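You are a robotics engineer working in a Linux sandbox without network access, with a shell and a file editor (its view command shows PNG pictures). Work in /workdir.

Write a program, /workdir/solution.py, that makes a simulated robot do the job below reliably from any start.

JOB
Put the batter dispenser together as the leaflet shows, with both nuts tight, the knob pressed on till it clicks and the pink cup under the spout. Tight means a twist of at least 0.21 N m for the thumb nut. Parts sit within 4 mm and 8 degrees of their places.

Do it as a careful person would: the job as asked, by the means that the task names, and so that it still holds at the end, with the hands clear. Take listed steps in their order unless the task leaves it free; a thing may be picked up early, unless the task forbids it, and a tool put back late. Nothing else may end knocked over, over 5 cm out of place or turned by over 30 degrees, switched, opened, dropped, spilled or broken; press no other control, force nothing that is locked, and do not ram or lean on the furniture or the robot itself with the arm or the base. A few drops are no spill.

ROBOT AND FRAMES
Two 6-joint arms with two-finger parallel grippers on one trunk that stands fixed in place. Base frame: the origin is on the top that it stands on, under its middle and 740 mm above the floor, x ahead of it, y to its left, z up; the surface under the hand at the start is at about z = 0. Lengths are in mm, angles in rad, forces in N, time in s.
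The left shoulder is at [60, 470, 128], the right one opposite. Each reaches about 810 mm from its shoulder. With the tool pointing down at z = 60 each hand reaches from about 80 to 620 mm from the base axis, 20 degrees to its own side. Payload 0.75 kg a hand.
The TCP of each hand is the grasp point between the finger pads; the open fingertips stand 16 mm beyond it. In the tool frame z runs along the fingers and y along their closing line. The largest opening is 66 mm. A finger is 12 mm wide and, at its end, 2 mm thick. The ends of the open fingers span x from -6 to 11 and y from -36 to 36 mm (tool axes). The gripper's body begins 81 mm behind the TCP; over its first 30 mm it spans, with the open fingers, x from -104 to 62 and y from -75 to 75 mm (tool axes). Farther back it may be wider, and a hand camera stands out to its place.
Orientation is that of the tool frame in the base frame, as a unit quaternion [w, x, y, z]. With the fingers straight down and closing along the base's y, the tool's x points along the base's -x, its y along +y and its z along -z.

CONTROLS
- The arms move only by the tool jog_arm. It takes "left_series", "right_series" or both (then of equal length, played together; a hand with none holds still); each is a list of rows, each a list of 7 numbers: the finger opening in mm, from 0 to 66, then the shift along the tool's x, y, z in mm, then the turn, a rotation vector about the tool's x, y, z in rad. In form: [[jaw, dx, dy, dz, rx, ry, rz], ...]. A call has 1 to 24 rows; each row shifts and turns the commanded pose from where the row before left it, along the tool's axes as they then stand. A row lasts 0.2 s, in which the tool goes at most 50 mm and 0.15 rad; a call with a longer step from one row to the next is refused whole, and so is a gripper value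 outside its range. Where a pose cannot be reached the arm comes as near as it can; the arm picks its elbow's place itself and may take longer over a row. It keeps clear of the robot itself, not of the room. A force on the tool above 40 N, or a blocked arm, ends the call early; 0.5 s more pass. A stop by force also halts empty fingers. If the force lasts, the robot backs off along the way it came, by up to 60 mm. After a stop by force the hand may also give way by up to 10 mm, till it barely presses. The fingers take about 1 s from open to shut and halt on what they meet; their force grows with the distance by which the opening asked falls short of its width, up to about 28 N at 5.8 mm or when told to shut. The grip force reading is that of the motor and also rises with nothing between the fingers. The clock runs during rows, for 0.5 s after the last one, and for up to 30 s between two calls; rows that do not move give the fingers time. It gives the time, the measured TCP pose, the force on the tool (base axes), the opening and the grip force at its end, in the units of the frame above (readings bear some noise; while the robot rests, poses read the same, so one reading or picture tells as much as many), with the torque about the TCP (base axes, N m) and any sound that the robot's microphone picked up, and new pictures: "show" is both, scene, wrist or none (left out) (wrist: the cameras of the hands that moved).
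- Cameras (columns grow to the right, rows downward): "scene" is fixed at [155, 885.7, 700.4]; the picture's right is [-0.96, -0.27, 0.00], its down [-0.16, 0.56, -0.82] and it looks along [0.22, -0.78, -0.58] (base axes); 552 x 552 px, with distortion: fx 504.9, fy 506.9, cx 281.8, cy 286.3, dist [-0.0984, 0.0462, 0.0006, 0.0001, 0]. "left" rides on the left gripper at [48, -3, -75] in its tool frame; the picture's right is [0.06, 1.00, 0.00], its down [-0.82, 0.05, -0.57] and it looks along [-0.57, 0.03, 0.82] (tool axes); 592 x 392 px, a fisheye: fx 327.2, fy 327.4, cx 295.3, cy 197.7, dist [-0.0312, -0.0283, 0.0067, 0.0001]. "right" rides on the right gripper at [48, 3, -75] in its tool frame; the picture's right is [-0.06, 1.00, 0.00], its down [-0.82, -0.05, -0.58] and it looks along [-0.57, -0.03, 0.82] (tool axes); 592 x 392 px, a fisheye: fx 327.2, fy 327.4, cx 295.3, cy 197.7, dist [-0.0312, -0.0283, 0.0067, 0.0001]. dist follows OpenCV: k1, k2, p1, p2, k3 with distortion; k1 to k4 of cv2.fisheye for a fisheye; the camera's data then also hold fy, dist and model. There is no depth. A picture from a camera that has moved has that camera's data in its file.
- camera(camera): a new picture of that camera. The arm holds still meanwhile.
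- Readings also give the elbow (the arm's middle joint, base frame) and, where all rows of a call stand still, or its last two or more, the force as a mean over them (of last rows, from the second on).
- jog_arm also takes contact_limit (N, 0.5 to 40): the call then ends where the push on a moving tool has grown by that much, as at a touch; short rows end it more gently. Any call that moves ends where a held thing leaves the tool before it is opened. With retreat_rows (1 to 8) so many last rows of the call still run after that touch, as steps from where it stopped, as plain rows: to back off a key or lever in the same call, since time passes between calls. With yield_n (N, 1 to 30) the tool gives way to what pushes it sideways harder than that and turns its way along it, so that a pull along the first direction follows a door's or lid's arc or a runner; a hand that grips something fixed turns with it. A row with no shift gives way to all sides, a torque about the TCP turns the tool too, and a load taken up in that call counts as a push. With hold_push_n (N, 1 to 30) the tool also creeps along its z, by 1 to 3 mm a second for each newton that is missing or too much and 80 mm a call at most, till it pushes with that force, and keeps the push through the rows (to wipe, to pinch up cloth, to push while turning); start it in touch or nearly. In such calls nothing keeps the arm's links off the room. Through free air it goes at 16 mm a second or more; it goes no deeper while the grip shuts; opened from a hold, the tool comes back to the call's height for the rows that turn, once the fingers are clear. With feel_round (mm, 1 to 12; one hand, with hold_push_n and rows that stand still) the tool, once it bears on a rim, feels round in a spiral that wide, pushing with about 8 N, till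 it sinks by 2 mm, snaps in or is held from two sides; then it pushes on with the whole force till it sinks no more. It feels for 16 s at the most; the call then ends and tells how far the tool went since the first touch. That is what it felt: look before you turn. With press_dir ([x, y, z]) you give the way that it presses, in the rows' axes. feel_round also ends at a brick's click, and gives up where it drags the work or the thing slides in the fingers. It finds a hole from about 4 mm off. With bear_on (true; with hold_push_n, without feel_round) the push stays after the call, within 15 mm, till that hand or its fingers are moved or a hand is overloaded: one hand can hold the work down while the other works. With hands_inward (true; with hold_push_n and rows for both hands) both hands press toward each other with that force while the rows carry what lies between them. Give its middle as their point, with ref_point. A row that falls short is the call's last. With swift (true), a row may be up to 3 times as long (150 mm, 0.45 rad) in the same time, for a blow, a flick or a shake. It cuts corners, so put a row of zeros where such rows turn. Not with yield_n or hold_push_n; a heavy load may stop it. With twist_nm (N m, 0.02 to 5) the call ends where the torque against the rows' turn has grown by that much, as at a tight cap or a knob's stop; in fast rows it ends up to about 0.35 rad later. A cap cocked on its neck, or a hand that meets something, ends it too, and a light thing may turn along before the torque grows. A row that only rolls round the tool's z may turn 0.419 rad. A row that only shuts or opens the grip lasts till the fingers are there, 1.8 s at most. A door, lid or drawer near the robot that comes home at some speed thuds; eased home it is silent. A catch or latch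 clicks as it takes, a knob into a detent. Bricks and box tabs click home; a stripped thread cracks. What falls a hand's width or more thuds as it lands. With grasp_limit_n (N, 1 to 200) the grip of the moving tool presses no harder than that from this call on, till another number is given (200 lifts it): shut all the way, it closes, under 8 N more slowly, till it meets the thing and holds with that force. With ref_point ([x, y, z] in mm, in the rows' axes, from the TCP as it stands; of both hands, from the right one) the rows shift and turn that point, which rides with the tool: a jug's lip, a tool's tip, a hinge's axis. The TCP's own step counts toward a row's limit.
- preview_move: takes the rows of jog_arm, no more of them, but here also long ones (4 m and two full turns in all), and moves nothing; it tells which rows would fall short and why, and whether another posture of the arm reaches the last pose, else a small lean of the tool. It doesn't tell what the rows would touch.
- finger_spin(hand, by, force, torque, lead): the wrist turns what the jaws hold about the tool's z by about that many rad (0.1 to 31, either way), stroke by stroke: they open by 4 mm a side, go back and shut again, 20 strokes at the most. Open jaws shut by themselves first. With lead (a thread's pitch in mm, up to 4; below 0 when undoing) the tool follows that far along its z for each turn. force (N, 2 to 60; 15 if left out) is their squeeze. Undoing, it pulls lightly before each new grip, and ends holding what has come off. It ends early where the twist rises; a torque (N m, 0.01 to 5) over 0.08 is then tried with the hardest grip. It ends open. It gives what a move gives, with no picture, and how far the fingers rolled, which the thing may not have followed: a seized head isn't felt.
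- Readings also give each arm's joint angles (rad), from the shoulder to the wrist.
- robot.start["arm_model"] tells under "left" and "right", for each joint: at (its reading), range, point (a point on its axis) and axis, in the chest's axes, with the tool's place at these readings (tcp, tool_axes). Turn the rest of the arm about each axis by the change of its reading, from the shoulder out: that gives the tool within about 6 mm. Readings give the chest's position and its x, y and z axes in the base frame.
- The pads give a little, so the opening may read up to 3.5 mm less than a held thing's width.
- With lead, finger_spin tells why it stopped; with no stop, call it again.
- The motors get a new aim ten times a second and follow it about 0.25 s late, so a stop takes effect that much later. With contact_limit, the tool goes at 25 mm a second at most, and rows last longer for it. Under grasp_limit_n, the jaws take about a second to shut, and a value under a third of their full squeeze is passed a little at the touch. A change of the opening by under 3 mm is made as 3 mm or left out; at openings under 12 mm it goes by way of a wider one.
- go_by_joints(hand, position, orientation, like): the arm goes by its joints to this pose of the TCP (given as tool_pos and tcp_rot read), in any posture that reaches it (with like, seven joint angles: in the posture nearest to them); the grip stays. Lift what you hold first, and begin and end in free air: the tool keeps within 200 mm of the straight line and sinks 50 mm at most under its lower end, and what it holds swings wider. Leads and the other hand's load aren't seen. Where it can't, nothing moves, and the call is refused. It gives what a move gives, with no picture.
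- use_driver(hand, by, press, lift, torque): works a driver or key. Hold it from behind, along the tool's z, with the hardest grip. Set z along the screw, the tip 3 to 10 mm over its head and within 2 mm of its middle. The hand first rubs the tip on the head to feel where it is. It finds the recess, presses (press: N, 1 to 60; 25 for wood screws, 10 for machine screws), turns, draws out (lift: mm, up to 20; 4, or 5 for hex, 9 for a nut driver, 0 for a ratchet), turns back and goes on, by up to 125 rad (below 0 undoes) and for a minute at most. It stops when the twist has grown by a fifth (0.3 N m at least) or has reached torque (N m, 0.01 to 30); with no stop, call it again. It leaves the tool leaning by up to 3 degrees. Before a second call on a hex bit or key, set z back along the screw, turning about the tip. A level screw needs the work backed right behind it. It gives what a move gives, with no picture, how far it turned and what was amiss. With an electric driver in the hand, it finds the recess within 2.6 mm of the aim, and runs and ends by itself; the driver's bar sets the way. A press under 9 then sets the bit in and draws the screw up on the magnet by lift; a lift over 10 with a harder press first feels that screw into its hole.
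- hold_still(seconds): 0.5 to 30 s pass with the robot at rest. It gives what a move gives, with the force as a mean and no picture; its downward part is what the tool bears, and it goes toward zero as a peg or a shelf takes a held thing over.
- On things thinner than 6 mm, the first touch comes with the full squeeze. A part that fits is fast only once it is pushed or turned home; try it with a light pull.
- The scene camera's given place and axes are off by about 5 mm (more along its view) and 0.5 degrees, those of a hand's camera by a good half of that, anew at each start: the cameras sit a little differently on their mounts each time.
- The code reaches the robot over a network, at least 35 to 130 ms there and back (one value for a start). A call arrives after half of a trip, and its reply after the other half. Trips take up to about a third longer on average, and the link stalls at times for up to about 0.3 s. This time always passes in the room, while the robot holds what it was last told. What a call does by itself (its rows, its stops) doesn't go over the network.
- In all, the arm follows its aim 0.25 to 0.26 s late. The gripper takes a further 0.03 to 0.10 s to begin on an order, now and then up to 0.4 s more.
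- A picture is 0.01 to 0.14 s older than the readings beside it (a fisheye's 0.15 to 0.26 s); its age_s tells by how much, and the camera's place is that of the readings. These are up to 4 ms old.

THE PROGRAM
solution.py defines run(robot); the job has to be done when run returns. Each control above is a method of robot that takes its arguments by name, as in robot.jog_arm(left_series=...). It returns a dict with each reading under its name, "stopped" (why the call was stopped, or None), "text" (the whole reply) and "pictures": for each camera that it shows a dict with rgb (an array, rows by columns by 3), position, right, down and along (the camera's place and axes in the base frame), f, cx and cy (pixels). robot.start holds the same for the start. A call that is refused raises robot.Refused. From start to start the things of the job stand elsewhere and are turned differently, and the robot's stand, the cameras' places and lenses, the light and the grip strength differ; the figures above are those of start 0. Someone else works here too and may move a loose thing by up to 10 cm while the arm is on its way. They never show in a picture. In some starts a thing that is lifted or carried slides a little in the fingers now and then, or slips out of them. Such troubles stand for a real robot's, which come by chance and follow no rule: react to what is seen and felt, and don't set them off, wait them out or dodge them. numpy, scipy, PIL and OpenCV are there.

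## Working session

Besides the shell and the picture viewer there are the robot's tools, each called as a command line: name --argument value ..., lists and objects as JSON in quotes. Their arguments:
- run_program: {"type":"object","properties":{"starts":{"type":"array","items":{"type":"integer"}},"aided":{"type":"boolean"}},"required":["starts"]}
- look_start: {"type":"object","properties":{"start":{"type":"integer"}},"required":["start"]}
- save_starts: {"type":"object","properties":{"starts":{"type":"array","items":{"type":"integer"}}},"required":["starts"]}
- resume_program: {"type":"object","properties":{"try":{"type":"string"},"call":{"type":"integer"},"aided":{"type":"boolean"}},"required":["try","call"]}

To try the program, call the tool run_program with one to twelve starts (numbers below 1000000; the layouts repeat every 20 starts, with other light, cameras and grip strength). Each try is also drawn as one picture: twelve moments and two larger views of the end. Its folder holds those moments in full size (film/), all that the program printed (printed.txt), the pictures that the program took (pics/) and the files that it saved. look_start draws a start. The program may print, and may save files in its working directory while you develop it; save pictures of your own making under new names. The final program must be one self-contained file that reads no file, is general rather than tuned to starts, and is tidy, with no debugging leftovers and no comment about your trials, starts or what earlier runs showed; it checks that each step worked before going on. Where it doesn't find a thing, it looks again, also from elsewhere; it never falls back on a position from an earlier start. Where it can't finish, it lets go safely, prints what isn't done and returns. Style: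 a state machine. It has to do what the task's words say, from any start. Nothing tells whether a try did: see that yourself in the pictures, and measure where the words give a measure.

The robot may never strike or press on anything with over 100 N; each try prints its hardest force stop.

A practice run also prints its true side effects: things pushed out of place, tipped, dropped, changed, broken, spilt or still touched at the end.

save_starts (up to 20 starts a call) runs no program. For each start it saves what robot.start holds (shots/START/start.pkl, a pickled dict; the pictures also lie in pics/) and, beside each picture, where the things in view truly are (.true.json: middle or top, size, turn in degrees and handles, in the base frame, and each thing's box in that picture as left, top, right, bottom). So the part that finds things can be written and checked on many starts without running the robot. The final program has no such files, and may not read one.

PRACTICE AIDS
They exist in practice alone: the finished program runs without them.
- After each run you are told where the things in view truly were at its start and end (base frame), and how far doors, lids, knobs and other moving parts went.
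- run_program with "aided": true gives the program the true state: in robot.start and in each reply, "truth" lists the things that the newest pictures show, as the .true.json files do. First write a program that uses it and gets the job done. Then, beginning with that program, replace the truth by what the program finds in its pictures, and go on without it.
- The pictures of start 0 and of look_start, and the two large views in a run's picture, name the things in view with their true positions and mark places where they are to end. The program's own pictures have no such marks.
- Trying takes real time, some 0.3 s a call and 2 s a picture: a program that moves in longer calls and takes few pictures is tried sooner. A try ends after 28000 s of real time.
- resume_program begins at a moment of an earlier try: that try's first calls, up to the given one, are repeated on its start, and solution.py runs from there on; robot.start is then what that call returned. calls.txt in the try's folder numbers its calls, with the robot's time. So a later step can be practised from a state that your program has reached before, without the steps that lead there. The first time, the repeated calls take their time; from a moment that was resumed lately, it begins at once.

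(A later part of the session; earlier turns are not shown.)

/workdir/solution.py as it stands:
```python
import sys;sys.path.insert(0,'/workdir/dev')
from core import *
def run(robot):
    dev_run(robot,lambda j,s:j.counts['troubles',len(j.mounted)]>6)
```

```bash
cd /workdir; cp final.py solution.py; cat src/90_job.py
```

```text
# -------------------------------------------------------------------------------- the job

# A part meets its guide with its foot at mouth, and ends with it at seat on its base. It has to be
# lined up to within play; once it is less than caught above its seat, the guide keeps it on its way.
Step = collections.namedtuple("Step", "label name guide mouth base seat play caught")
STEPS = (
    Step("the cup in the ring", "cup", "stand", (0, 0, 34), "stand", (0, 0, 26), 0.7, 4),
    Step("the yoke on the posts", "yoke", "stand", (0, 0, STUD_TOP), "stand", (0, 0, POST_TOP), 0.5, 18),
    Step("the first nut tight", "nut", "stand", (POST_SPAN, 0, STUD_TOP), "stand", (POST_SPAN, 0, 168), 0.6, 10),
    Step("the second nut tight", "nut", "stand", (-POST_SPAN, 0, STUD_TOP), "stand", (-POST_SPAN, 0, 168), 0.6, 10),
    Step("the funnel in the yoke", "funnel", "yoke", (0, 0, 12), "yoke", (0, 0, YOKE_THICKNESS - FLANGE), 4, 22),
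    Step("the rod in the funnel", "rod", "funnel", (0, 0, FUNNEL_TOP), "funnel", (0, 0, 0.5), 2.5, 20),
    Step("the spring over the rod", "spring", "rod", (0, 0, ROD_TOP), "rod", (0, 0, COLLAR_TOP), 0.8, 70),
    Step("the lid on the funnel", "lid", "rod", (0, 0, ROD_TOP), "funnel", (0, 0, FUNNEL_TOP - LID_SKIRT), 0.6, 12),
    Step("the knob pressed on", "knob", "rod", (0, 0, ROD_TOP), "rod", (0, 0, ROD_TOP - 10), 0.6, 6),
)
RELEASE_HEIGHT, FUNNEL_SHOULDER = dict(nut=7.0, spring=22.0), 17.0
# At what height, or else at what push, the lowering of a part ends. Yoke and spring would turn in the pads under a firm push.
LOWERING = dict(nut=(-2.5, 12), knob=(-2.5, 12), yoke=(9, 4), spring=(1, 5))
THREAD_PITCH, LIGHT_GRIP, TIGHT, TWIST_AIM, PAD_MIDDLE = 1.25, 8, 0.21, 0.31, 2.0
SEARCH_ORDER = ("stand", "leaflet", "lid", "yoke", "funnel", "cup", "knob", "rod", "nut", "nut", "spring")
WORKPLACE, PATIENCE = np.array([300.0, 0, 0]), 10


class Job(Worker):
    """The state machine: each state is a method that returns the next state."""

    def __init__(self, robot):
        super().__init__(robot)
        self.stock = [Part(name) for name in SEARCH_ORDER]
        self.named = {part.name: part for part in self.stock}
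        self.stand, self.mounted = self.named["stand"], {}
        self.step = self.part = self.plan = self.rest = self.origin = self.passage = None
        self.counts, self.eyes, self.stand_ready, self.at_guide = collections.Counter(), [], False, False
        self.idle_twists, self.nut_bears, self.clicks_before = {hand: [0.05] for hand in self.rig.hands}, False, 0

    def advance(self, state):
        try:
            return state()
        except Exception as trouble:
            print("Trouble in %s: %s" % (state.__name__, trouble))
            log("TROUBLE", trouble, "" if isinstance(trouble, Trouble) else "BUG " + __import__("traceback").format_exc())
            if state == self.give_up:
                return self.report
            return self.recover if self.count("troubles") <= PATIENCE else self.give_up

    def count(self, what):
        """Counts one more of something within the present step."""
        self.counts[what, len(self.mounted)] += 1
        return self.counts[what, len(self.mounted)]

    def mouth(self):
        guide, seat = self.named[self.step.guide].frame, self.seat()
        return pose(place(guide, self.step.mouth), swing(seat[:3, 2], guide[:3, 2]) @ seat[:3, :3])

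    def seat(self, step=None):
        step = step or self.step
        return self.named[step.base].frame @ pose(step.seat)

    def built(self):
        return [self.stand] + list(self.mounted.values())

    def mates(self):
        names = (self.step.guide, self.step.base) + ("yoke",) * (self.step.name in ("nut", "rod")) + ("lid",) * (self.step.name == "knob")
        return [self.named[name] for name in dict.fromkeys(names)]

    def seating(self, step, part):
        """How far a part lies beside and above its seat, and how far it leans."""
        off = inverse(self.seat(step)) @ part.pose_at(self.rig.postures())
        askew = abs(np.arcsin(off[1, 0])) * POST_SPAN if part.name == "yoke" else 0
        return norm(off[:2, 3]) + askew, off[2, 3], lean(off)

    def seated(self, step, part):
        beside, above, tilt = self.seating(step, part)
        return beside < 3.5 and abs(above) < 3 and tilt < 7 * DEG

    def caught(self):
        beside, above, tilt = self.seating(self.step, self.part)
        return beside < max(4.5, 2 * self.step.play) and -4 < above < self.step.caught and tilt < 10 * DEG

    def put_on_seat(self, step, part, height=0.0):
        self.world.attach(part, self.named[step.base], pose(step.seat + height * Z), spread(0.4, 0.25, 0.002, 0.003))

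    def shake_assembly(self, slide):
        """Allows for a slide of the stand, and for the play of the parts on it."""
        self.world.loosen_together(self.built(), spread(slide, 0, 0, slide / 150))
        for part in self.mounted.values():
            self.world.loosen_together([part], spread(0.1, 0.03, 0.005 * (part.name == "rod")))

    # ---- finding things

    def survey(self):
        """Looks over the table for all that is unknown or no longer in its place."""
        lost = self.board.frame is not None and any(part.frame is None for part in self.stock)
        views = self.look_round(LOOKOUTS + FURTHER_LOOKOUTS * lost, self.count("surveys") - 1)
        if not self.finder.find_board(views):
            raise Trouble("the board is not in sight")
        if self.stand.frame is not None:
            self.shake_assembly(3)
        if self.stand.frame is None or not self.follow(views, self.built() + [self.board], spread(0, 0, 0), spread(6, 0, 0, 0.05)):
            self.find_assembly(views)
        for part in self.stock:
            if part not in self.built() and (part.frame is None or self.world.support(views, part)[0] < SEEN):
                self.finder.find(views, part)
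        if self.part and self.part.frame is None:
            self.finder.find_propped(views, self.part, self.seat())
        for part in self.stock:
            if part.frame is None and part.grip:
                self.seek(views, part)
        return self.next_step

    def find_assembly(self, views):
        """Finds the stand anew, and the mounted parts with it."""
        for part in self.built():
            self.world.lose(part)
        if not self.finder.find(views, self.stand):
            raise Trouble("the stand is not in sight")
        self.level(self.stand)
        self.stand_ready = self.stand_ready and bool(self.mounted)
        for _ in range(2):
            for step, part in self.mounted.items():
                self.put_on_seat(step, part)
            self.world.fit(views, self.built())
            if STEPS[2] not in self.mounted or self.world.support(views, self.mounted[STEPS[2]])[0] > 0.35:
                break
            self.world.put(self.stand, self.stand.frame @ self.stand.spins()[1], spread(1, 0.2, 0.001, 0.005))

    def next_step(self):
        self.step = next((step for step in STEPS if step not in self.mounted), None)
        if self.step is None:
            return self.review
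        if not self.stand_ready:
            return self.ready_stand
        if self.at_guide:
            return self.search_guide
        loose = [part for part in self.stock if part.name == self.step.name and part not in self.mounted.values()]
        part = min([part for part in loose if part.frame is not None], default=None,
                   key=lambda part: norm(part.centre() - self.mouth()[:3, 3]))
        self.part = part or loose[0]
        if part is None or not self.inspect(part):
            raise Trouble("the %s is not in sight" % self.step.name)
        return self.assess

    def search_guide(self):
        """Looks whether a part that was lost sight of at its guide has stayed there. A nut that is seen elsewhere may be the other one."""
        part, views, guesses = self.part, [], [(0, shifted(self.seat(), height * Z)) for height in range(0, 21, 4)]
        if part.frame is not None and not self.caught():
            views, guesses = self.close_looks(part), guesses + [(-1 * (part.name == "nut"), part.frame)]
        self.put_on_seat(self.step, part, 3)
        views += self.close_looks(part)
        self.shake_assembly(2)
        self.world.fit(views, self.mates(), searches=(5,))
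        guesses += [(-0.1, frame) for _, frame in self.finder.poses_at(views, part, self.seat()[:3, 3])]
        if not self.finder.choose(views, part, guesses, (4,)):
            raise Trouble("the %s is not in sight" % part.name)
        self.at_guide = self.seating(self.step, part)[0] < 15 and self.seating(self.step, part)[1] > -15
        return self.assess if self.at_guide else self.next_step

    def assess(self):
        if self.step.name == "nut" and self.caught():
            return self.return_to_nut
        if self.seated(self.step, self.part) and (self.step.name != "knob" or self.rig.clicks > self.clicks_before):
            return self.step_done
        return self.choose_grasp

    # ---- the stand

    def ready_stand(self):
        """Sees to it that the stand is level, with all feet on the board, and within reach of both hands."""
        if not self.inspect(self.stand):
            raise Trouble("the stand is not where it was")
        log("stand", describe(self.stand.frame), "reach %.0f" % out_of_reach(self.rig, self.stand.frame))
        frame = self.stand.frame
        fine = out_of_reach(self.rig, frame) < 5 and lean(frame) < 2 * DEG and insets(self.board, frame).min() > 0
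        passage = None if fine or self.count("stand plans") > 9 else stand_passage(self.planner, self.stand)
        if passage is None:
            self.stand_ready = True
            return self.next_step
        self.passage, holds, in_way = passage
        log("site", describe(self.passage[-1]), len(self.passage), [part.name for part in in_way])
        if in_way:
            self.part = in_way[0]
            return self.clear_site
        self.park(*self.rig.hands)
        self.carry(self.stand, self.passage, holds)
        return self.survey

    def clear_site(self):
        part, planner = self.part, self.planner
        if not self.inspect(part):
            raise Trouble("the %s is not where it was" % part.name)
        keep_off = list(place_each(self.passage, self.stand.skin[::3]))
        found = planner.relay(part, planner.picks(part, part.frame, ANY_PITCH), part.centre(), np.any, keep_off)
        if found is None:
            raise Trouble("there is no way to move the %s" % part.name)
        self.plan, self.rest = found
        return self.pick

    # ---- fetching a part

    def mounting_plan(self, picks):
        return self.planner.transfer(self.part, picks, self.mouth(), shifted(self.seat(), RELEASE_HEIGHT.get(self.step.name, 0) * Z))

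    def direct_plan(self, at):
        plan = self.mounting_plan(self.planner.picks(self.part, at))
        return plan and (plan, None)

    def stand_up_plan(self, at):
        if self.part.name not in SMALL:
            return None
        return self.planner.relay(self.part, self.planner.picks(self.part, at, ANY_PITCH), WORKPLACE, self.direct_plan)

    def lay_down_plan(self, at):
        if self.part.name not in LYING or lean(at) < 50 * DEG:
            return None
        picks = self.planner.picks(self.part, at, ANY_PITCH)
        return self.planner.lay_down(self.part, picks, WORKPLACE, self.stand_up_plan if self.part.name == "nut" else self.direct_plan)

    def choose_grasp(self):
        """Plans to mount the part, or else to set it down where it can be taken better."""
        part = self.part
        for way in (self.direct_plan, self.stand_up_plan, self.lay_down_plan):
            found = [(*plan, at) for at in ends(part, part.frame) for plan in [way(at)] if plan]
            if found:
                self.plan, self.rest, at = min(found, key=lambda option: option[0].cost)
                if at is not part.frame:
                    self.world.put(part, at, spread(1, 1, 0.01))
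                log("plan", self.plan.hand.name, "%.2f" % self.plan.cost, "pitch %.0f" % (angle_between(self.plan.hold[:3, 2], -Z) / DEG), None if self.rest is None else self.rest[:3, 3])
                return self.pick
        self.world.lose(part)
        raise Trouble("there is no way to take the %s" % part.name)

    def pick(self):
        part, hand = self.part, self.plan.hand
        part.grip, self.origin = self.plan.grip, part.frame
        self.grasp(part, hand, self.plan.hold)
        if part.name == "knob" and self.stand_ready and self.caught():
            self.eyes = [hand]
            return self.press
        self.rise(hand, LIFT)
        self.follow_load(part, [hand])
        return self.approach if self.rest is None else self.put_by

    def put_by(self):
        self.stand_on_board(self.part, self.rest @ self.plan.spin)
        self.at_guide = False
        if self.count("relays") > 8:
            raise Trouble("the %s does not stay as it is put" % self.part.name)
        return self.next_step

    # ---- putting it in its place

    def watch_load(self, slide=0.7):
        self.shake_assembly(slide)
        views = self.follow_load(self.part, self.eyes, self.mates())
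        if max(self.world.support([view], mate)[0] for mate in self.mates() for view in views) < SEEN:
            raise Trouble("the stand is not where it was")

    def hover(self, frame, tolerance):
        part = self.part
        self.rig.settle(part.holder, frame @ self.plan.spin @ inverse(part.frame), part.frame[:3, 3], tolerance, 0.02 * tolerance, 10)
        log("   lined up", describe(inverse(frame @ self.plan.spin) @ part.holder.now() @ part.frame))

    def approach(self):
        """Brings the part right over its guide, under the eyes of both hands; each new try aims a little aside."""
        part, hand, tries, self.at_guide = self.part, self.plan.hand, self.count("approaches") - 1, True
        self.reach(hand, shifted(self.mouth() @ self.plan.spin, HOVER * Z) @ inverse(part.frame))
        eye = self.watch([self.rig.other(hand)], self.mouth()[:3, 3] + 8 * Z, [part] + self.mates(),
                         [place(hand.now(), hand.mount[:3, 3])], radius=max(part.reach, 25))
        self.eyes, aside = [hand] + [eye] * bool(eye), turn(Z * 2.4 * tries) @ X * 1.2 * (tries > 1)
        for height in (7.0, 2.0) if self.step.play < 2 else (5.0,):
            self.watch_load()
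            self.hover(shifted(self.mouth(), height * Z + aside), self.step.play * (1 + (height > 6)))
        return self.insert

    def insert(self):
        step, part, hand = self.step, self.part, self.plan.hand
        mouth, end = self.mouth(), shifted(self.seat(), RELEASE_HEIGHT.get(step.name, 0) * Z)
        mouth[:2, 3] = place(hand.now(), part.frame[:3, 3])[:2]
        guided = 0 if step.name == "spring" else step.caught - RELEASE_HEIGHT.get(step.name, 0)
        if step.name == "funnel":
            mouth = shifted(end, (FUNNEL_SHOULDER + 2) * Z)
            self.rig.glide(hand, shifted(mouth, 6 * Z) @ self.plan.spin @ inverse(part.frame), 10)
            self.watch_load()
            self.hover(shifted(self.seat(), (FUNNEL_SHOULDER + 3) * Z), 0.5)
        self.lower(part, mouth @ self.plan.spin, end @ self.plan.spin, guided, *LOWERING.get(step.name, (1,)))
        if step.name in ("nut", "lid", "knob") and self.seating(step, part)[1] > self.mouth()[2, 3] - self.seat()[2, 3] - 3:
            self.rig.push(hand, 5, 6, feel_round=3)
            if step.name == "lid":
                self.lower(part, self.mouth() @ self.plan.spin, end @ self.plan.spin, guided, 1)
        self.watch_load(2)
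        log("   seating", np.array(self.seating(step, part)) / [1, 1, DEG])
        if not self.caught():
            raise Trouble("the %s does not go on" % part.name)
        return {"nut": self.start_nut, "knob": self.press}.get(step.name, self.release)

    def release(self):
        self.let_go(self.plan.hand, release_gape(self.part.grip))
        return self.check

    def seen_on_seat(self, views, step, part, others):
        self.put_on_seat(step, part)
        self.world.loosen_together([part], spread(0, 0, 0.02 * (part.name == "rod")))
        seen = self.follow(views, [part] + others, spread(0.5, 0.3, 0.003, 0.003), spread(4, 5, 0.1, 0.05))
        log("check", part.name, round(seen, 2), np.array(self.seating(step, part)) / [1, 1, DEG])
        return seen and self.seated(step, part)

    def check(self):
        """Makes sure that the part has ended on its seat."""
        step, part, views = self.step, self.part, self.look(self.eyes)
        self.shake_assembly(1.5)
        truth_line(self, part.name, "stand")
        if not self.seen_on_seat(views, step, part, self.mates()):
            raise Trouble("the %s is not seen on its seat" % part.name)
        return self.step_done

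    def step_done(self):
        self.mounted[self.step], self.clicks_before, self.at_guide = self.part, self.rig.clicks, False
        if self.part.name != "rod":
            self.put_on_seat(self.step, self.part)
        return self.next_step

    # ---- the nuts

    def start_nut(self):
        """Frees the room for the first stroke, which is made with the nut held fast and bearing on its stud."""
        hand = self.plan.hand
        self.park(self.rig.other(hand))
        self.eyes, self.nut_bears, at = [hand], False, hand.now() @ self.part.frame
        self.lower(self.part, shifted(at, 10 * Z), at, 10, -6)
        self.put_on_seat(self.step, self.part, RELEASE_HEIGHT["nut"])
        return self.stroke

    def return_to_nut(self):
        """Takes up a nut that is on its stud already."""
        picks = self.planner.picks(self.part, self.part.frame)
        if not picks:
            raise Trouble("there is no way to take the nut")
        self.plan, hand, self.at_guide = picks[0], picks[0].hand, True
        self.park(self.rig.other(hand))
        self.close_in(self.part, hand, self.plan.hold)
        self.eyes, self.nut_bears = [hand], False
        return self.regrip

    def roll_room(self, hand, sense):
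        """How far the hand can roll round the nut in this sense."""
        space, step = self.planner.space(hand, release_gape(self.part.grip), [self.part]), -np.eye(6)[5] * hand.side * sense
        least = min(space.gap(hand.joints) - 0.5, 0)
        return next(angle for angle in np.arange(0, 7, 0.1) for joints in [hand.joints + (angle + 0.1) * step]
                    if joints[5] * step[5] > 2.85 or space.gap(joints) < (least if angle < 0.5 else 0))

    def nut_height(self):
        return max(self.seating(self.step, self.part)[1], 0)

    def twist(self, hand):
        """The twist on the nut: the reading, less what the wrist needs to turn freely."""
        return hand.twist - max(np.median(self.idle_twists[hand]), 0.03)

    def stroke(self):
        """Runs the nut down with a grip so light that it slips when the nut bears; then the twist rises, or the hand rolls aside."""
        hand, height = self.plan.hand, self.nut_height()
        room = self.roll_room(hand, 1)
        while room > 0.05 and not self.nut_bears:
            angle, before = min(room, max((height - 2) / THREAD_PITCH * 2 * np.pi, 0.7 if height > 1 else 0.35)), hand.now()
            self.rig.roll(hand, angle)
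            room, height = room - angle, height - THREAD_PITCH * angle / (2 * np.pi)
            self.put_on_seat(self.step, self.part, max(height, 0))
            log("   stroke %.2f twist %.2f height %.1f" % (angle, hand.twist, height), hand.force, (hand.now() - before)[:3, 3], local(hand.now(), self.seat()[:3, 3]), hand.opening)
            if height > 1.5:
                self.idle_twists[hand].append(hand.twist)
            else:
                self.nut_bears = self.twist(hand) > 0.08 or norm((hand.now() - before)[:2, 3]) > 2 or height < -0.6
        return self.regrip

    def nut_hold(self):
        """The tool's pose round the nut on its stud, at the roll that it has now."""
        axis, now = self.seat(), self.plan.hand.now()
        return pose(place(axis, (self.nut_height() + 22) * Z), swing(now[:3, 2], -axis[:3, 2]) @ now[:3, :3])

    def regrip(self):
        """Opens, rolls back and centres the fingers on the nut again."""
        part, hand, rig = self.part, self.plan.hand, self.rig
        if self.count("regrips") % 24 == 0:
            raise Trouble("the nut does not run down")
        rig.set_jaws([hand], release_gape(part.grip))
        if norm((hand.now() - self.nut_hold())[:3, 3]) > 3.5:
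            rig.settle(hand, shifted(self.nut_hold(), 2 * Z), 10 * Z, 2, 0.06, 4)
        room, views = self.roll_room(hand, -1), []
        for _ in range(2):
            rig.roll(hand, -room / 2)
            views.append(rig.picture(hand))
        height = self.nut_height()
        self.shake_assembly(2)
        self.world.loosen(hand, 8 * hand.UNREST)
        self.put_on_seat(self.step, part, height)
        if not self.follow(views, self.mates() + [part], spread(0, 0, 0)) or self.world.support(views, part)[0] < 0.35:
            raise Trouble("the nut is not seen on its stud")
        log("   nut", describe(inverse(self.seat()) @ part.frame), "hand", describe(inverse(self.nut_hold()) @ hand.now()), "stand", self.stand.frame[:3, 3])
        rig.settle(hand, self.nut_hold() @ pose(-PAD_MIDDLE * X * self.nut_bears), 10 * Z, 0.6)
        rig.relax(hand)
        rig.set_jaws([hand], 0, part.grip.force if self.nut_bears else LIGHT_GRIP)
        if not self.grips(hand, part):
            raise Trouble("the fingers missed the nut")
        return self.tighten if self.nut_bears else self.stroke

    def tighten(self):
        """Turns on with the full grip, in small steps, till the twist stays high; the grip is renewed once the fingers stray."""
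        hand, twists, start = self.plan.hand, [0.1], self.plan.hand.now()
        room = self.roll_room(hand, 1)
        while room > 0.15 and len(twists) < 30 and norm((hand.now() - start)[:2, 3]) < 3.5:
            angle = 0.04 if twists[-1] > 0.08 else 0.12
            self.rig.roll(hand, angle)
            room -= angle
            twists.append(self.twist(hand))
            log("     twist %.2f" % twists[-1], hand.force, local(hand.now(), self.seat()[:3, 3]), hand.opening)
            if np.mean(twists[-3:]) > TWIST_AIM or np.mean(twists[-15:]) > 1.2 * TIGHT:
                log("   twists", np.round(100 * np.array(twists)))
                return self.release
        log("   twists", np.round(100 * np.array(twists)))
        self.nut_bears = np.mean(twists[-3:]) > 0.08
        return self.regrip

    # ---- the knob

    def press(self):
        for force in (18, 24, 30, 30):
            if self.rig.clicks == self.clicks_before:
                self.rig.push(self.plan.hand, force, 24)
                log("   press", force, self.rig.clicks, np.array(self.seating(self.step, self.part)))
        if self.rig.clicks == self.clicks_before:
            raise Trouble("the knob does not click")
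        return self.release

    # ---- trouble, and the end

    def recover(self):
        """Frees the hands, or gets a part that is still held ready for another try."""
        for hand in self.rig.hands:
            part = self.load(hand)
            if part and not self.grips(hand, part):
                self.world.lose(part)
            elif part and not (self.stand_ready and part.name in ("nut", "knob") and self.caught()):
                self.rise(hand, 25)
                return self.try_again if self.refind_load(part) and self.rest is None else self.put_down
            if hand.jaw < WIDEST or self.planner.space(hand, WIDEST).gap(hand.joints) < 15:
                self.let_go(hand, hand.jaw or hand.last_gape)
        return self.survey

    def as_held(self):
        return [Plan(0, self.part.holder, self.part.grip, inverse(self.part.frame))]

    def try_again(self):
        """Plans anew for the part as it now sits in the fingers; after some tries, or if it sits badly, it is taken afresh."""
        plan = self.count("retries") % 4 and self.mounting_plan(self.as_held())
        if not plan:
            return self.put_down
        self.plan = plan
        return self.approach

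    def put_down(self):
        """Puts a held part back where it came from, or else on a free place."""
        part, planner, held = self.part, self.planner, self.as_held()
        plan, rest = planner.putting_by(part, held, self.origin), self.origin
        if plan is None:
            plan, rest = planner.relay(part, held, place(part.holder.now(), 0 * Z), np.any) or (self.plan._replace(spin=np.eye(4)), rest)
        self.stand_on_board(part, rest @ plan.spin)
        self.at_guide = False
        return self.survey

    def review(self):
        """Looks whether the parts that lie loose in the dispenser are still in place."""
        if self.count("reviews") < 3:
            for step in (STEPS[0], STEPS[7]):
                part = self.mounted[step]
                views = self.close_looks(part)
                self.shake_assembly(1.5)
                if views and not self.seen_on_seat(views, step, part, [self.named[step.base]]):
                    del self.mounted[step]
                    return self.next_step
        return self.finish

    def give_up(self):
        for hand in self.rig.hands:
            if self.load(hand) and self.grips(hand, self.load(hand)):
                self.put_down()
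            elif hand.jaw == 0:
                self.let_go(hand, hand.last_gape)
        return self.finish

    def finish(self):
        self.park(*self.rig.hands)
        return self.report

    def report(self):
        missing = [step.label for step in STEPS if step not in self.mounted]
        print("Not done: " + ", ".join(missing) if missing else "The dispenser is put together.")


def run(robot):
    job = Job(robot)
    state = job.survey
    while state:
        state = job.advance(state)
```

```bash
cd /workdir; cat src/80_plans.py src/30_parts.py
```

```text
# ------------------------------------------------------------------------------ plans

APPROACH, HOVER, LIFT, STRAY = 45.0, 16.0, 40.0, 8.0
ANY_PITCH = (0, 15, 30, 45, 60, 75, 90, 105, 120, 135, 145)
LYING = dict(knob=[90], nut=[38, 90], cup=[78], funnel=[66], spring=[90])

# A hold is the tool's pose in the part's frame. Spin turns the part's goal about its axis.
Plan = collections.namedtuple("Plan", "cost hand grip hold spin", defaults=[np.eye(4)])


def hold_at(grip, pitch, side=1, heading=0.0):
    rotation = facing(heading, pitch)
    point = np.array(grip.point, float) * [1, side, 1]
    position = point - rotation @ [2 * abs(np.sin(pitch)), 0, grip.depth]
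    lowest = place(pose(position, rotation), [(-3, 0, FINGERTIP), (8, 0, FINGERTIP)])[:, 2].min()
    return pose(position + Z * max(grip.low - lowest, 0) * (abs(pitch) < 1.3), rotation)


def holds(grip, pitches):
    signed = sorted({sign * pitch for pitch in pitches for sign in (1, -1)}, key=abs)
    return [(pitch * DEG, hold_at(grip, pitch * DEG, side)) for pitch in signed for side in ((1, -1) if grip.point[1] else (1,))]


def gape(grip):
    return min(WIDEST, grip.width + 24)


def release_gape(grip):
    return min(WIDEST, grip.width + 16)


def backed(tool, distance):
    return tool @ pose(-distance * Z)


def righted(frame):
    """The frame spun about its z so that its y lies level."""
    level = frame[2, :3]
    return frame @ pose(0 * Z, turn(Z * np.arctan2(level[1], level[0])))


def ends(part, frame):
    """The frames that fit a part in this pose: either end of a lying spring can be its foot."""
    if part.name == "spring" and lean(frame) > 60 * DEG:
        return [frame, righted(turned(frame, turn(Z * np.pi), place(frame, part.middle)))]
    return [frame]


def resting(part, spot, rotation=np.eye(3)):
    """The pose in which a part with this rotation lies on a spot."""
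    frame = pose(spot - rotation @ part.middle, rotation)
    return shifted(frame, Z * (spot[2] - place(frame, part.skin)[:, 2].min()))


class Planner:
    """Chooses grasps, routes and viewpoints from what the world model holds."""

    def __init__(self, rig, board):
        self.rig, self.world, self.board = rig, rig.world, board

    def skins(self, skip=()):
        return [place(part.pose_at(self.rig.postures()), part.skin) for part in self.world.parts if part not in skip]

    def space(self, hand, opening=None, skip=(), alone=False, extra=()):
        held = [part for part in self.world.parts if part.holder is hand]
        obstacles, other = self.skins(held + list(skip)) + list(extra), self.rig.other(hand)
        if not alone:
            obstacles.append(arm_skin(other.links(other.joints), other.opening))
        load = place(held[0].frame, held[0].skin) if held and held[0] not in skip else None
        return Space(hand, self.board, obstacles, hand.opening if opening is None else opening, load)

    @staticmethod
    def best(space, options, margins):
        """Of (key, tool poses) options, the most comfortable one with room: (cost, key), or None."""
        ranked = []
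        for key, tools in options:
            costs = [min(map(discomfort, space.hand.postures(tool, margin=0.08)), default=np.inf) for tool in (tools[0], tools[-1])]
            ranked.append((np.mean(costs), key, tools))
        found = []
        for cost, key, tools in sorted(ranked, key=lambda option: option[0]):
            if cost > min([total for total, _ in found], default=50):
                break
            path = space.along(tools, margins)
            if path:
                found.append((cost + 0.05 * max(12 - space.gap(path[0]), 0) + 0.1 * max(3 - space.gap(path[-1]), 0), key))
        return min(found, key=lambda option: option[0], default=None)

    def pick_up(self, space, part, at, hold, most):
        """The best turn of a hold about the part's axis for taking it, raised by most at most: (cost, hold), or None."""
        for rise in np.linspace(0, most, 1 + int(np.ceil(most / 3))):
            options = []
            for spin in part.spins():
                tool = shifted(at @ spin @ hold, rise * Z)
                if tool[2, 2] < -0.15 and abs(tool[2, 1]) < 0.5 and space.hand.postures(shifted(tool, LIFT * Z)):
                    options.append((inverse(at) @ tool, [backed(tool, APPROACH), backed(tool, APPROACH / 2), tool]))
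            found = self.best(space, options, (7, 2, 1.5))
            if found or not options:
                return found and (found[0] + 0.05 * rise, found[1])
        return None

    def set_down(self, space, part, mouth, seat, hold):
        """The best spin of a part's goal for bringing it there: (cost, spin), or None."""
        options = []
        for spin in part.spins():
            first, last = mouth @ spin @ hold, seat @ spin @ hold
            if last[2, 2] < 0.05 and abs(last[2, 1]) < 0.5:
                options.append((spin, [shifted(first, HOVER * Z), blend(first, last, 0.5), backed(last, APPROACH), last]))
        return self.best(space, options, (6, 2, 7, 1.5))

    def picks(self, part, at, pitches=None):
        """The plans for taking a part from a pose, the best first; with no pitches given, those that are fit to mount it."""
        found = []
        for hand, (rank, grip) in itertools.product(self.rig.hands, enumerate(GRIPS[part.name])):
            space = self.space(hand, gape(grip), [part], True, [place(at, part.skin)])
            for pitch, hold in holds(grip, pitches or grip.pitches):
                pick = self.pick_up(space, part, at, hold, grip.rise)
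                if pick:
                    found.append(Plan(pick[0] + 0.5 * pitch ** 2 + 0.3 * (pitch < 0) + rank, hand, grip, pick[1]))
        return sorted(found, key=lambda pick: pick.cost)

    def transfer(self, part, picks, mouth, seat):
        """The best of the picks for bringing a part to a seat, or None."""
        plans, spaces = [], functools.cache(lambda hand, grip: self.space(hand, release_gape(grip), [part], True, [place(seat, part.skin)]))
        for pick in picks:
            put = all(plan.cost > pick.cost for plan in plans) and self.set_down(spaces(pick.hand, pick.grip), part, mouth, seat, pick.hold)
            if put:
                plans.append(pick._replace(cost=pick.cost + put[0], spin=put[1]))
        return min(plans, key=lambda plan: plan.cost, default=None)

    def putting_by(self, part, picks, rest):
        return self.transfer(part, picks[:8], shifted(rest, (LIFT - HOVER) * Z), rest)

    def free_spots(self, part, near, keep_off=()):
        """Places on the board, or on the table before it, that have room round them, the nearest first."""
        grid = np.array([(x, y, BOARD_TOP * (x > -BOARD_HALF[0])) for x in range(-275, 126, 25) for y in range(-325, 326, 25)])
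        grid = place(self.board.frame, grid[abs(abs(grid[:, 0]) - BOARD_HALF[0]) > part.reach + 10 + 20 * (grid[:, 2] == 0)])
        points = np.vstack(self.skins([part, self.board]) + FIXTURES + list(keep_off)
                           + [place(self.board.frame, solid.skin(8)) for solid in self.board.solids[1:]])
        room = cKDTree(points[:, :2]).query(grid[:, :2])[0] - part.reach
        order = np.argsort(norm(grid - near) - 2 * np.minimum(room, 70))
        return grid[order][room[order] > 22]

    def relay(self, part, picks, near, onward, keep_off=()):
        """A plan and a pose for standing a part on the board such that onward(pose) holds, if possible all round that pose too; or None."""
        fallback = None
        for spot in self.free_spots(part, near, keep_off)[:30] if picks else ():
            rest = resting(part, spot)
            plan = self.putting_by(part, picks, rest)
            if plan and onward(rest):
                if all(onward(shifted(rest, STRAY * way)) for way in (X, Y, -X, -Y)):
                    return plan, rest
                fallback = fallback or (plan, rest)
        return fallback

    def lay_down(self, part, picks, near, onward):
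        """A plan and a pose for laying a part on its side, or a little short of that, such that onward(pose on its side) holds; or None."""
        spots = self.free_spots(part, near)[:30:3] if picks else ()
        for short, tilt, spot, heading in itertools.product((0, 10), LYING[part.name], spots, np.arange(0, 360, 30) * DEG):
            lying, rest = [resting(part, spot, turn(Z * heading) @ turn(Y * (tilt + more) * DEG)) for more in (0, short)]
            plan = self.putting_by(part, picks, rest)
            if plan and onward(lying):
                return plan, rest
        return None

    def clear_share(self, hand, eye, focus, parts, radius):
        """How much of the parts' outlines near the focus an eye would see."""
        shares, postures = [], self.rig.postures()
        for part in parts:
            points = part.outline(part.pose_at(postures), eye, 0.02)[0]
            points = points[norm(points - focus) < radius]
            if len(points):
                shares.append(self.world.in_sight(hand, eye, points, part, postures, self.rig.openings()).mean())
        return (min(shares) + np.mean(shares)) / 2 if shares else 1.0

    def viewpoint(self, hand, focus, parts, avoid=(), distances=(165, 210, 280), slopes=(12, 25, 40, 60), radius=30.0):
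        """A posture whose camera sees much of the parts near the focus, from a new side: (score, posture)."""
        space, options = self.space(hand, WIDEST), []
        for heading, slope, distance in itertools.product(np.arange(0, 360, 20) * DEG, slopes, distances):
            rotation = facing(heading, (55 - slope) * DEG)
            sight = rotation @ hand.mount[:3, 2]
            tool = pose(focus - distance * sight - rotation @ hand.mount[:3, 3], rotation)
            joints = min(hand.postures(tool, margin=0.1), key=discomfort, default=None)
            if joints is not None and joints[2] > 0.4 and abs(joints[4]) > 0.25:
                fresh = min([norm(np.cross(sight, unit(focus - eye))) for eye in avoid], default=1)
                merit = (0.25 + fresh) * min(distances) / distance * np.exp(-0.15 * discomfort(joints) - 0.002 * abs(slope - slopes[1]))
                options.append((merit, joints, focus - distance * sight))
        found = []
        for merit, joints, eye in sorted(options, key=lambda option: -option[0]):
            if len(found) > 24 or merit < max([score for score, _ in found], default=0):
                break
            if space.gap(joints) > 30:
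                found.append((merit * self.clear_share(hand, eye, focus, parts, radius), joints))
        return max(found, key=lambda option: option[0], default=(0, None))


# ---------------------------------------------------------------------------- parts
# A part's frame has its origin in the middle of its foot and z along its axis.

BOARD_HALF, BOARD_TOP = np.array([160.0, 400.0]), 12.0
PLATE_HALF, PLATE_TOP, POST_SPAN, POST_TOP, STUD_TOP = np.array([115.0, 65.0]), 25.0, 95.0, 160.0, 181.0
YOKE_THICKNESS, FLANGE, FUNNEL_TOP, PLUG, COLLAR_TOP, ROD_TOP, LID_SKIRT = 8.0, 95.5, 135.0, 39.0, 102.0, 186.0, 7.5

LEAFLET_LEAN = 28.7 * DEG

SMALL = ("cup", "nut", "knob", "spring", "lid")
COLOURS = dict(leaflet="pale", stand="pale", yoke="blue", lid="blue", funnel="steel", rod="red", knob="red", cup="pink",
               nut="black", spring="glint")

# The pads take a part at a point that lies depth beyond the TCP, with their tips above low, or by up to rise higher.
# They squeeze with force. To mount the part, they have to lean from its axis by one of the pitches (degrees).
Grip = collections.namedtuple("Grip", "point width depth low rise pitches force")
GRIPS = {
    "stand": [Grip((POST_SPAN, 0, 148), 16, 0, 100, 0, (25, 35, 45, 55, 65, 75), 200)],
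    "cup": [Grip((0, 0, 26), 48, 3, 11, 4, (0, 15, 30, 45, 55), 8)],
    "yoke": [Grip((0, 52.8, 4), 14.4, 10, -2, 5, (0, 15, 30, 40), 200)],
    "nut": [Grip((0, 0, 11.5), 31, 8, 3.5, 7, (0,), 200)],
    "funnel": [Grip((0, 44.3, 133), 4, -3, 105, 0, (0, 15, 30, 40), 200), Grip((0, 0, 20), 17.8, 8, -50, 6, (), 200)],
    "rod": [Grip((0, 0, 168), 8, 2, 140, 13, (15, 30, 45, 60, 75, 90), 200)],
    "spring": [Grip((0, 0, 18), 14.6, 7, 7, 8, (20, 30, 40, 50, 60, 75, 90), 200), Grip((0, 0, 10), 14.6, 9, 0, 6, (50, 60, 75, 90), 200)],
    "lid": [Grip((0, 0, 22), 26, 8, 14.5, 0, (15, 25, 35, 45), 200)],
    "knob": [Grip((0, 0, 17), 30, 6, 7, 8, (0, 15, 25, 35, 45, 55), 200)],
}


def tube(bore, radius, height, at):
    return Lathe([(bore, 0), (radius, 0), (radius, height), (bore, height), (bore, 0)], at)


def board_solids():
    holders = [tube(6.7, 16.6, 26.6, (100, -185, BOARD_TOP)), tube(9.3, 20, 27.8, (60, -300, BOARD_TOP)), tube(0, 3.7, 8, (-20, -185, BOARD_TOP))]
    strips = [Slab((4, 30, 6), (x, 286, BOARD_TOP + 6)) for x in (-77, 47)]
    return [Slab(np.r_[BOARD_HALF, BOARD_TOP / 2], BOARD_TOP / 2 * Z, 1)] + holders + strips


def leaflet_solids():
    prop = Hull([(x, y, z) for x, z in ((2, 2), (2, 294), (165, 90)) for y in (-208, 208)])
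    return [Slab((0.5, 210, 148), (0.5, 0, 148)), prop]


def stand_solids():
    post = [(0, PLATE_TOP), (7.9, PLATE_TOP), (7.9, POST_TOP), (3.85, POST_TOP), (3.85, 179.5), (3, STUD_TOP), (0, STUD_TOP)]
    return [Slab((115, 65, 7.5), 17.5 * Z, 2), tube(21.6, 24.7, 7.5, PLATE_TOP * Z),
            Lathe(post, POST_SPAN * X, soft=(4,)), Lathe(post, -POST_SPAN * X, soft=(4,))]


def cup_solids():
    return [Lathe([(0, 0), (18.4, 0), (23.9, 28.7), (25.25, 29.5), (25, 30.5), (22.7, 30), (17.6, 1.4), (0, 1.4)], soft=(2, 3, 4))]


def yoke_solids():
    return [Lozenge(60, 16, POST_SPAN, 45.6, 4.45, YOKE_THICKNESS)]


def nut_solids():
    return [Lathe([(4.1, 0), (7.9, 0), (7.9, 6.2), (15.5, 6.2), (15.5, 17), (4, 17), (4.1, 0)])]


def funnel_solids():
    return [Lathe([(6, 0), (8.9, 0), (8.9, 31), (45, 79.2), (45, FLANGE), (51, FLANGE), (51, 97.6), (45, 97.6), (45, 133.3), (46.25, 134.6),
                   (44.75, FUNNEL_TOP), (43.8, 134.7), (44, 79), (6, 31), (6, 0)], soft=(2, 3, 8, 9, 10, 12, 13))]


def rod_solids():
    return [Lathe([(0, 0), (3.9, 0), (3.9, 28.9), (8.55, 34.3), (8.55, 44.7), (3.9, 48.7), (3.9, 98.9), (8.85, 98.9),
                   (8.85, COLLAR_TOP), (3.9, COLLAR_TOP), (3.9, 183.8), (2.7, ROD_TOP), (0, ROD_TOP)], soft=(3, 4))]


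def coil_solids(phase):
    """The spring as it is seen from very near."""
    turns = np.linspace(0, 7.5, 1000)
    angles = 2 * np.pi * turns + phase
    return [Wire(np.c_[6.8 * np.cos(angles), 6.8 * np.sin(angles), np.interp(turns, (0.6, 6.9), (0.88, 27.12))], 0.7)]


def spring_solids():
    wire = 0.65 * np.array([(np.cos(angle), np.sin(angle)) for angle in np.arange(9) * np.pi / 4])
    return [Lathe(wire + (6.7, height), soft=range(9)) for height in (1.35, 26.6)] + [Lathe([(7.35, 1.85), (7.35, 25.1)])]


def lid_solids():
    return [Lathe([(4.85, 0), (40.6, 0), (43, LID_SKIRT), (47, LID_SKIRT), (47, 11.5), (12.9, 11.5), (12.9, 29.6), (4.85, 29.6), (4.85, 0)])]


def knob_solids():
    return [Lathe([(0, 16), (4.3, 16), (4.3, 0), (8.9, 0), (8.9, 12), (15, 12), (15, 21.9), (12, 25), (0, 25), (0, 16)], soft=(1,))]


SOLIDS = dict(board=board_solids, leaflet=leaflet_solids, stand=stand_solids, cup=cup_solids, yoke=yoke_solids, nut=nut_solids,
              funnel=funnel_solids, rod=rod_solids, spring=spring_solids, lid=lid_solids, knob=knob_solids)


# -------------------------------------------------------------- the robot's own shape

FINGERTIP, WIDEST, LINK_RADII = 16.0, 66.0, (50.0, 42.0)
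HAND_BODY = [Hull.box((-27, 27), (-77, 77), (-112, -76)), Hull.box((25, 63), (-16, 16), (-100, -68)),
             Hull.box((-116, -25), (-28, 28), (-162, -95)), Hull.box((-37, 37), (-36, 36), (-235, -112))]
FINGER = [(-3, 0, FINGERTIP), (8, 0, FINGERTIP), (-3, 2.5, FINGERTIP), (8, 2.5, FINGERTIP),
          (-28, 4, -43), (24, 4, -43), (-28, 26, -43), (24, 26, -43), (-28, 4, -80), (28, 4, -80), (-28, 27, -80), (28, 27, -80)]


@functools.lru_cache(None)
def finger_hulls(opening):
    return [Hull([(x, side * (opening / 2 + y), z) for x, y, z in FINGER]) for side in (-1, 1)]


def segment_gap(points, a, b):
    share = np.clip((points - a) @ (b - a) / ((b - a) @ (b - a)), 0, 1)
    return norm(points - a - share[:, None] * (b - a))


def arm_hides(frames, opening, points, eye):
    """Which of the points an arm with these link frames hides from the eye."""
    hidden = np.zeros(len(points), bool)
    for hull in finger_hulls(round(opening)) + HAND_BODY:
        hidden |= hull.hides(local(frames[6], points), local(frames[6], eye), 1.5)
    way, far = unit(points - eye), norm(points - eye)
    for a, b, radius in zip(frames[1:3], frames[2:4], LINK_RADII):
        knots = line(a[:3, 3], b[:3, 3], 30)[0] - eye
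        along = way @ knots.T
        hidden |= ((norm(knots) ** 2 - along ** 2 < radius ** 2) & (along > 0) & (along < far[:, None])).any(1)
    return hidden


def arm_skin(frames, opening):
    """Points on an arm with these link frames."""
    points = [place(frames[6], hull.skin(12)) for hull in finger_hulls(round(opening)) + HAND_BODY]
    for a, b, radius in zip(frames[1:3], frames[2:4], LINK_RADII):
        way = b[:3, 3] - a[:3, 3]
        sleeve = Lathe([(0, -radius), (radius, -20), (radius, norm(way) + 20), (0, norm(way) + radius)])
        points.append(place(pose(a[:3, 3], swing(Z, way)), sleeve.skin(25)))
    return np.vstack(points)
```

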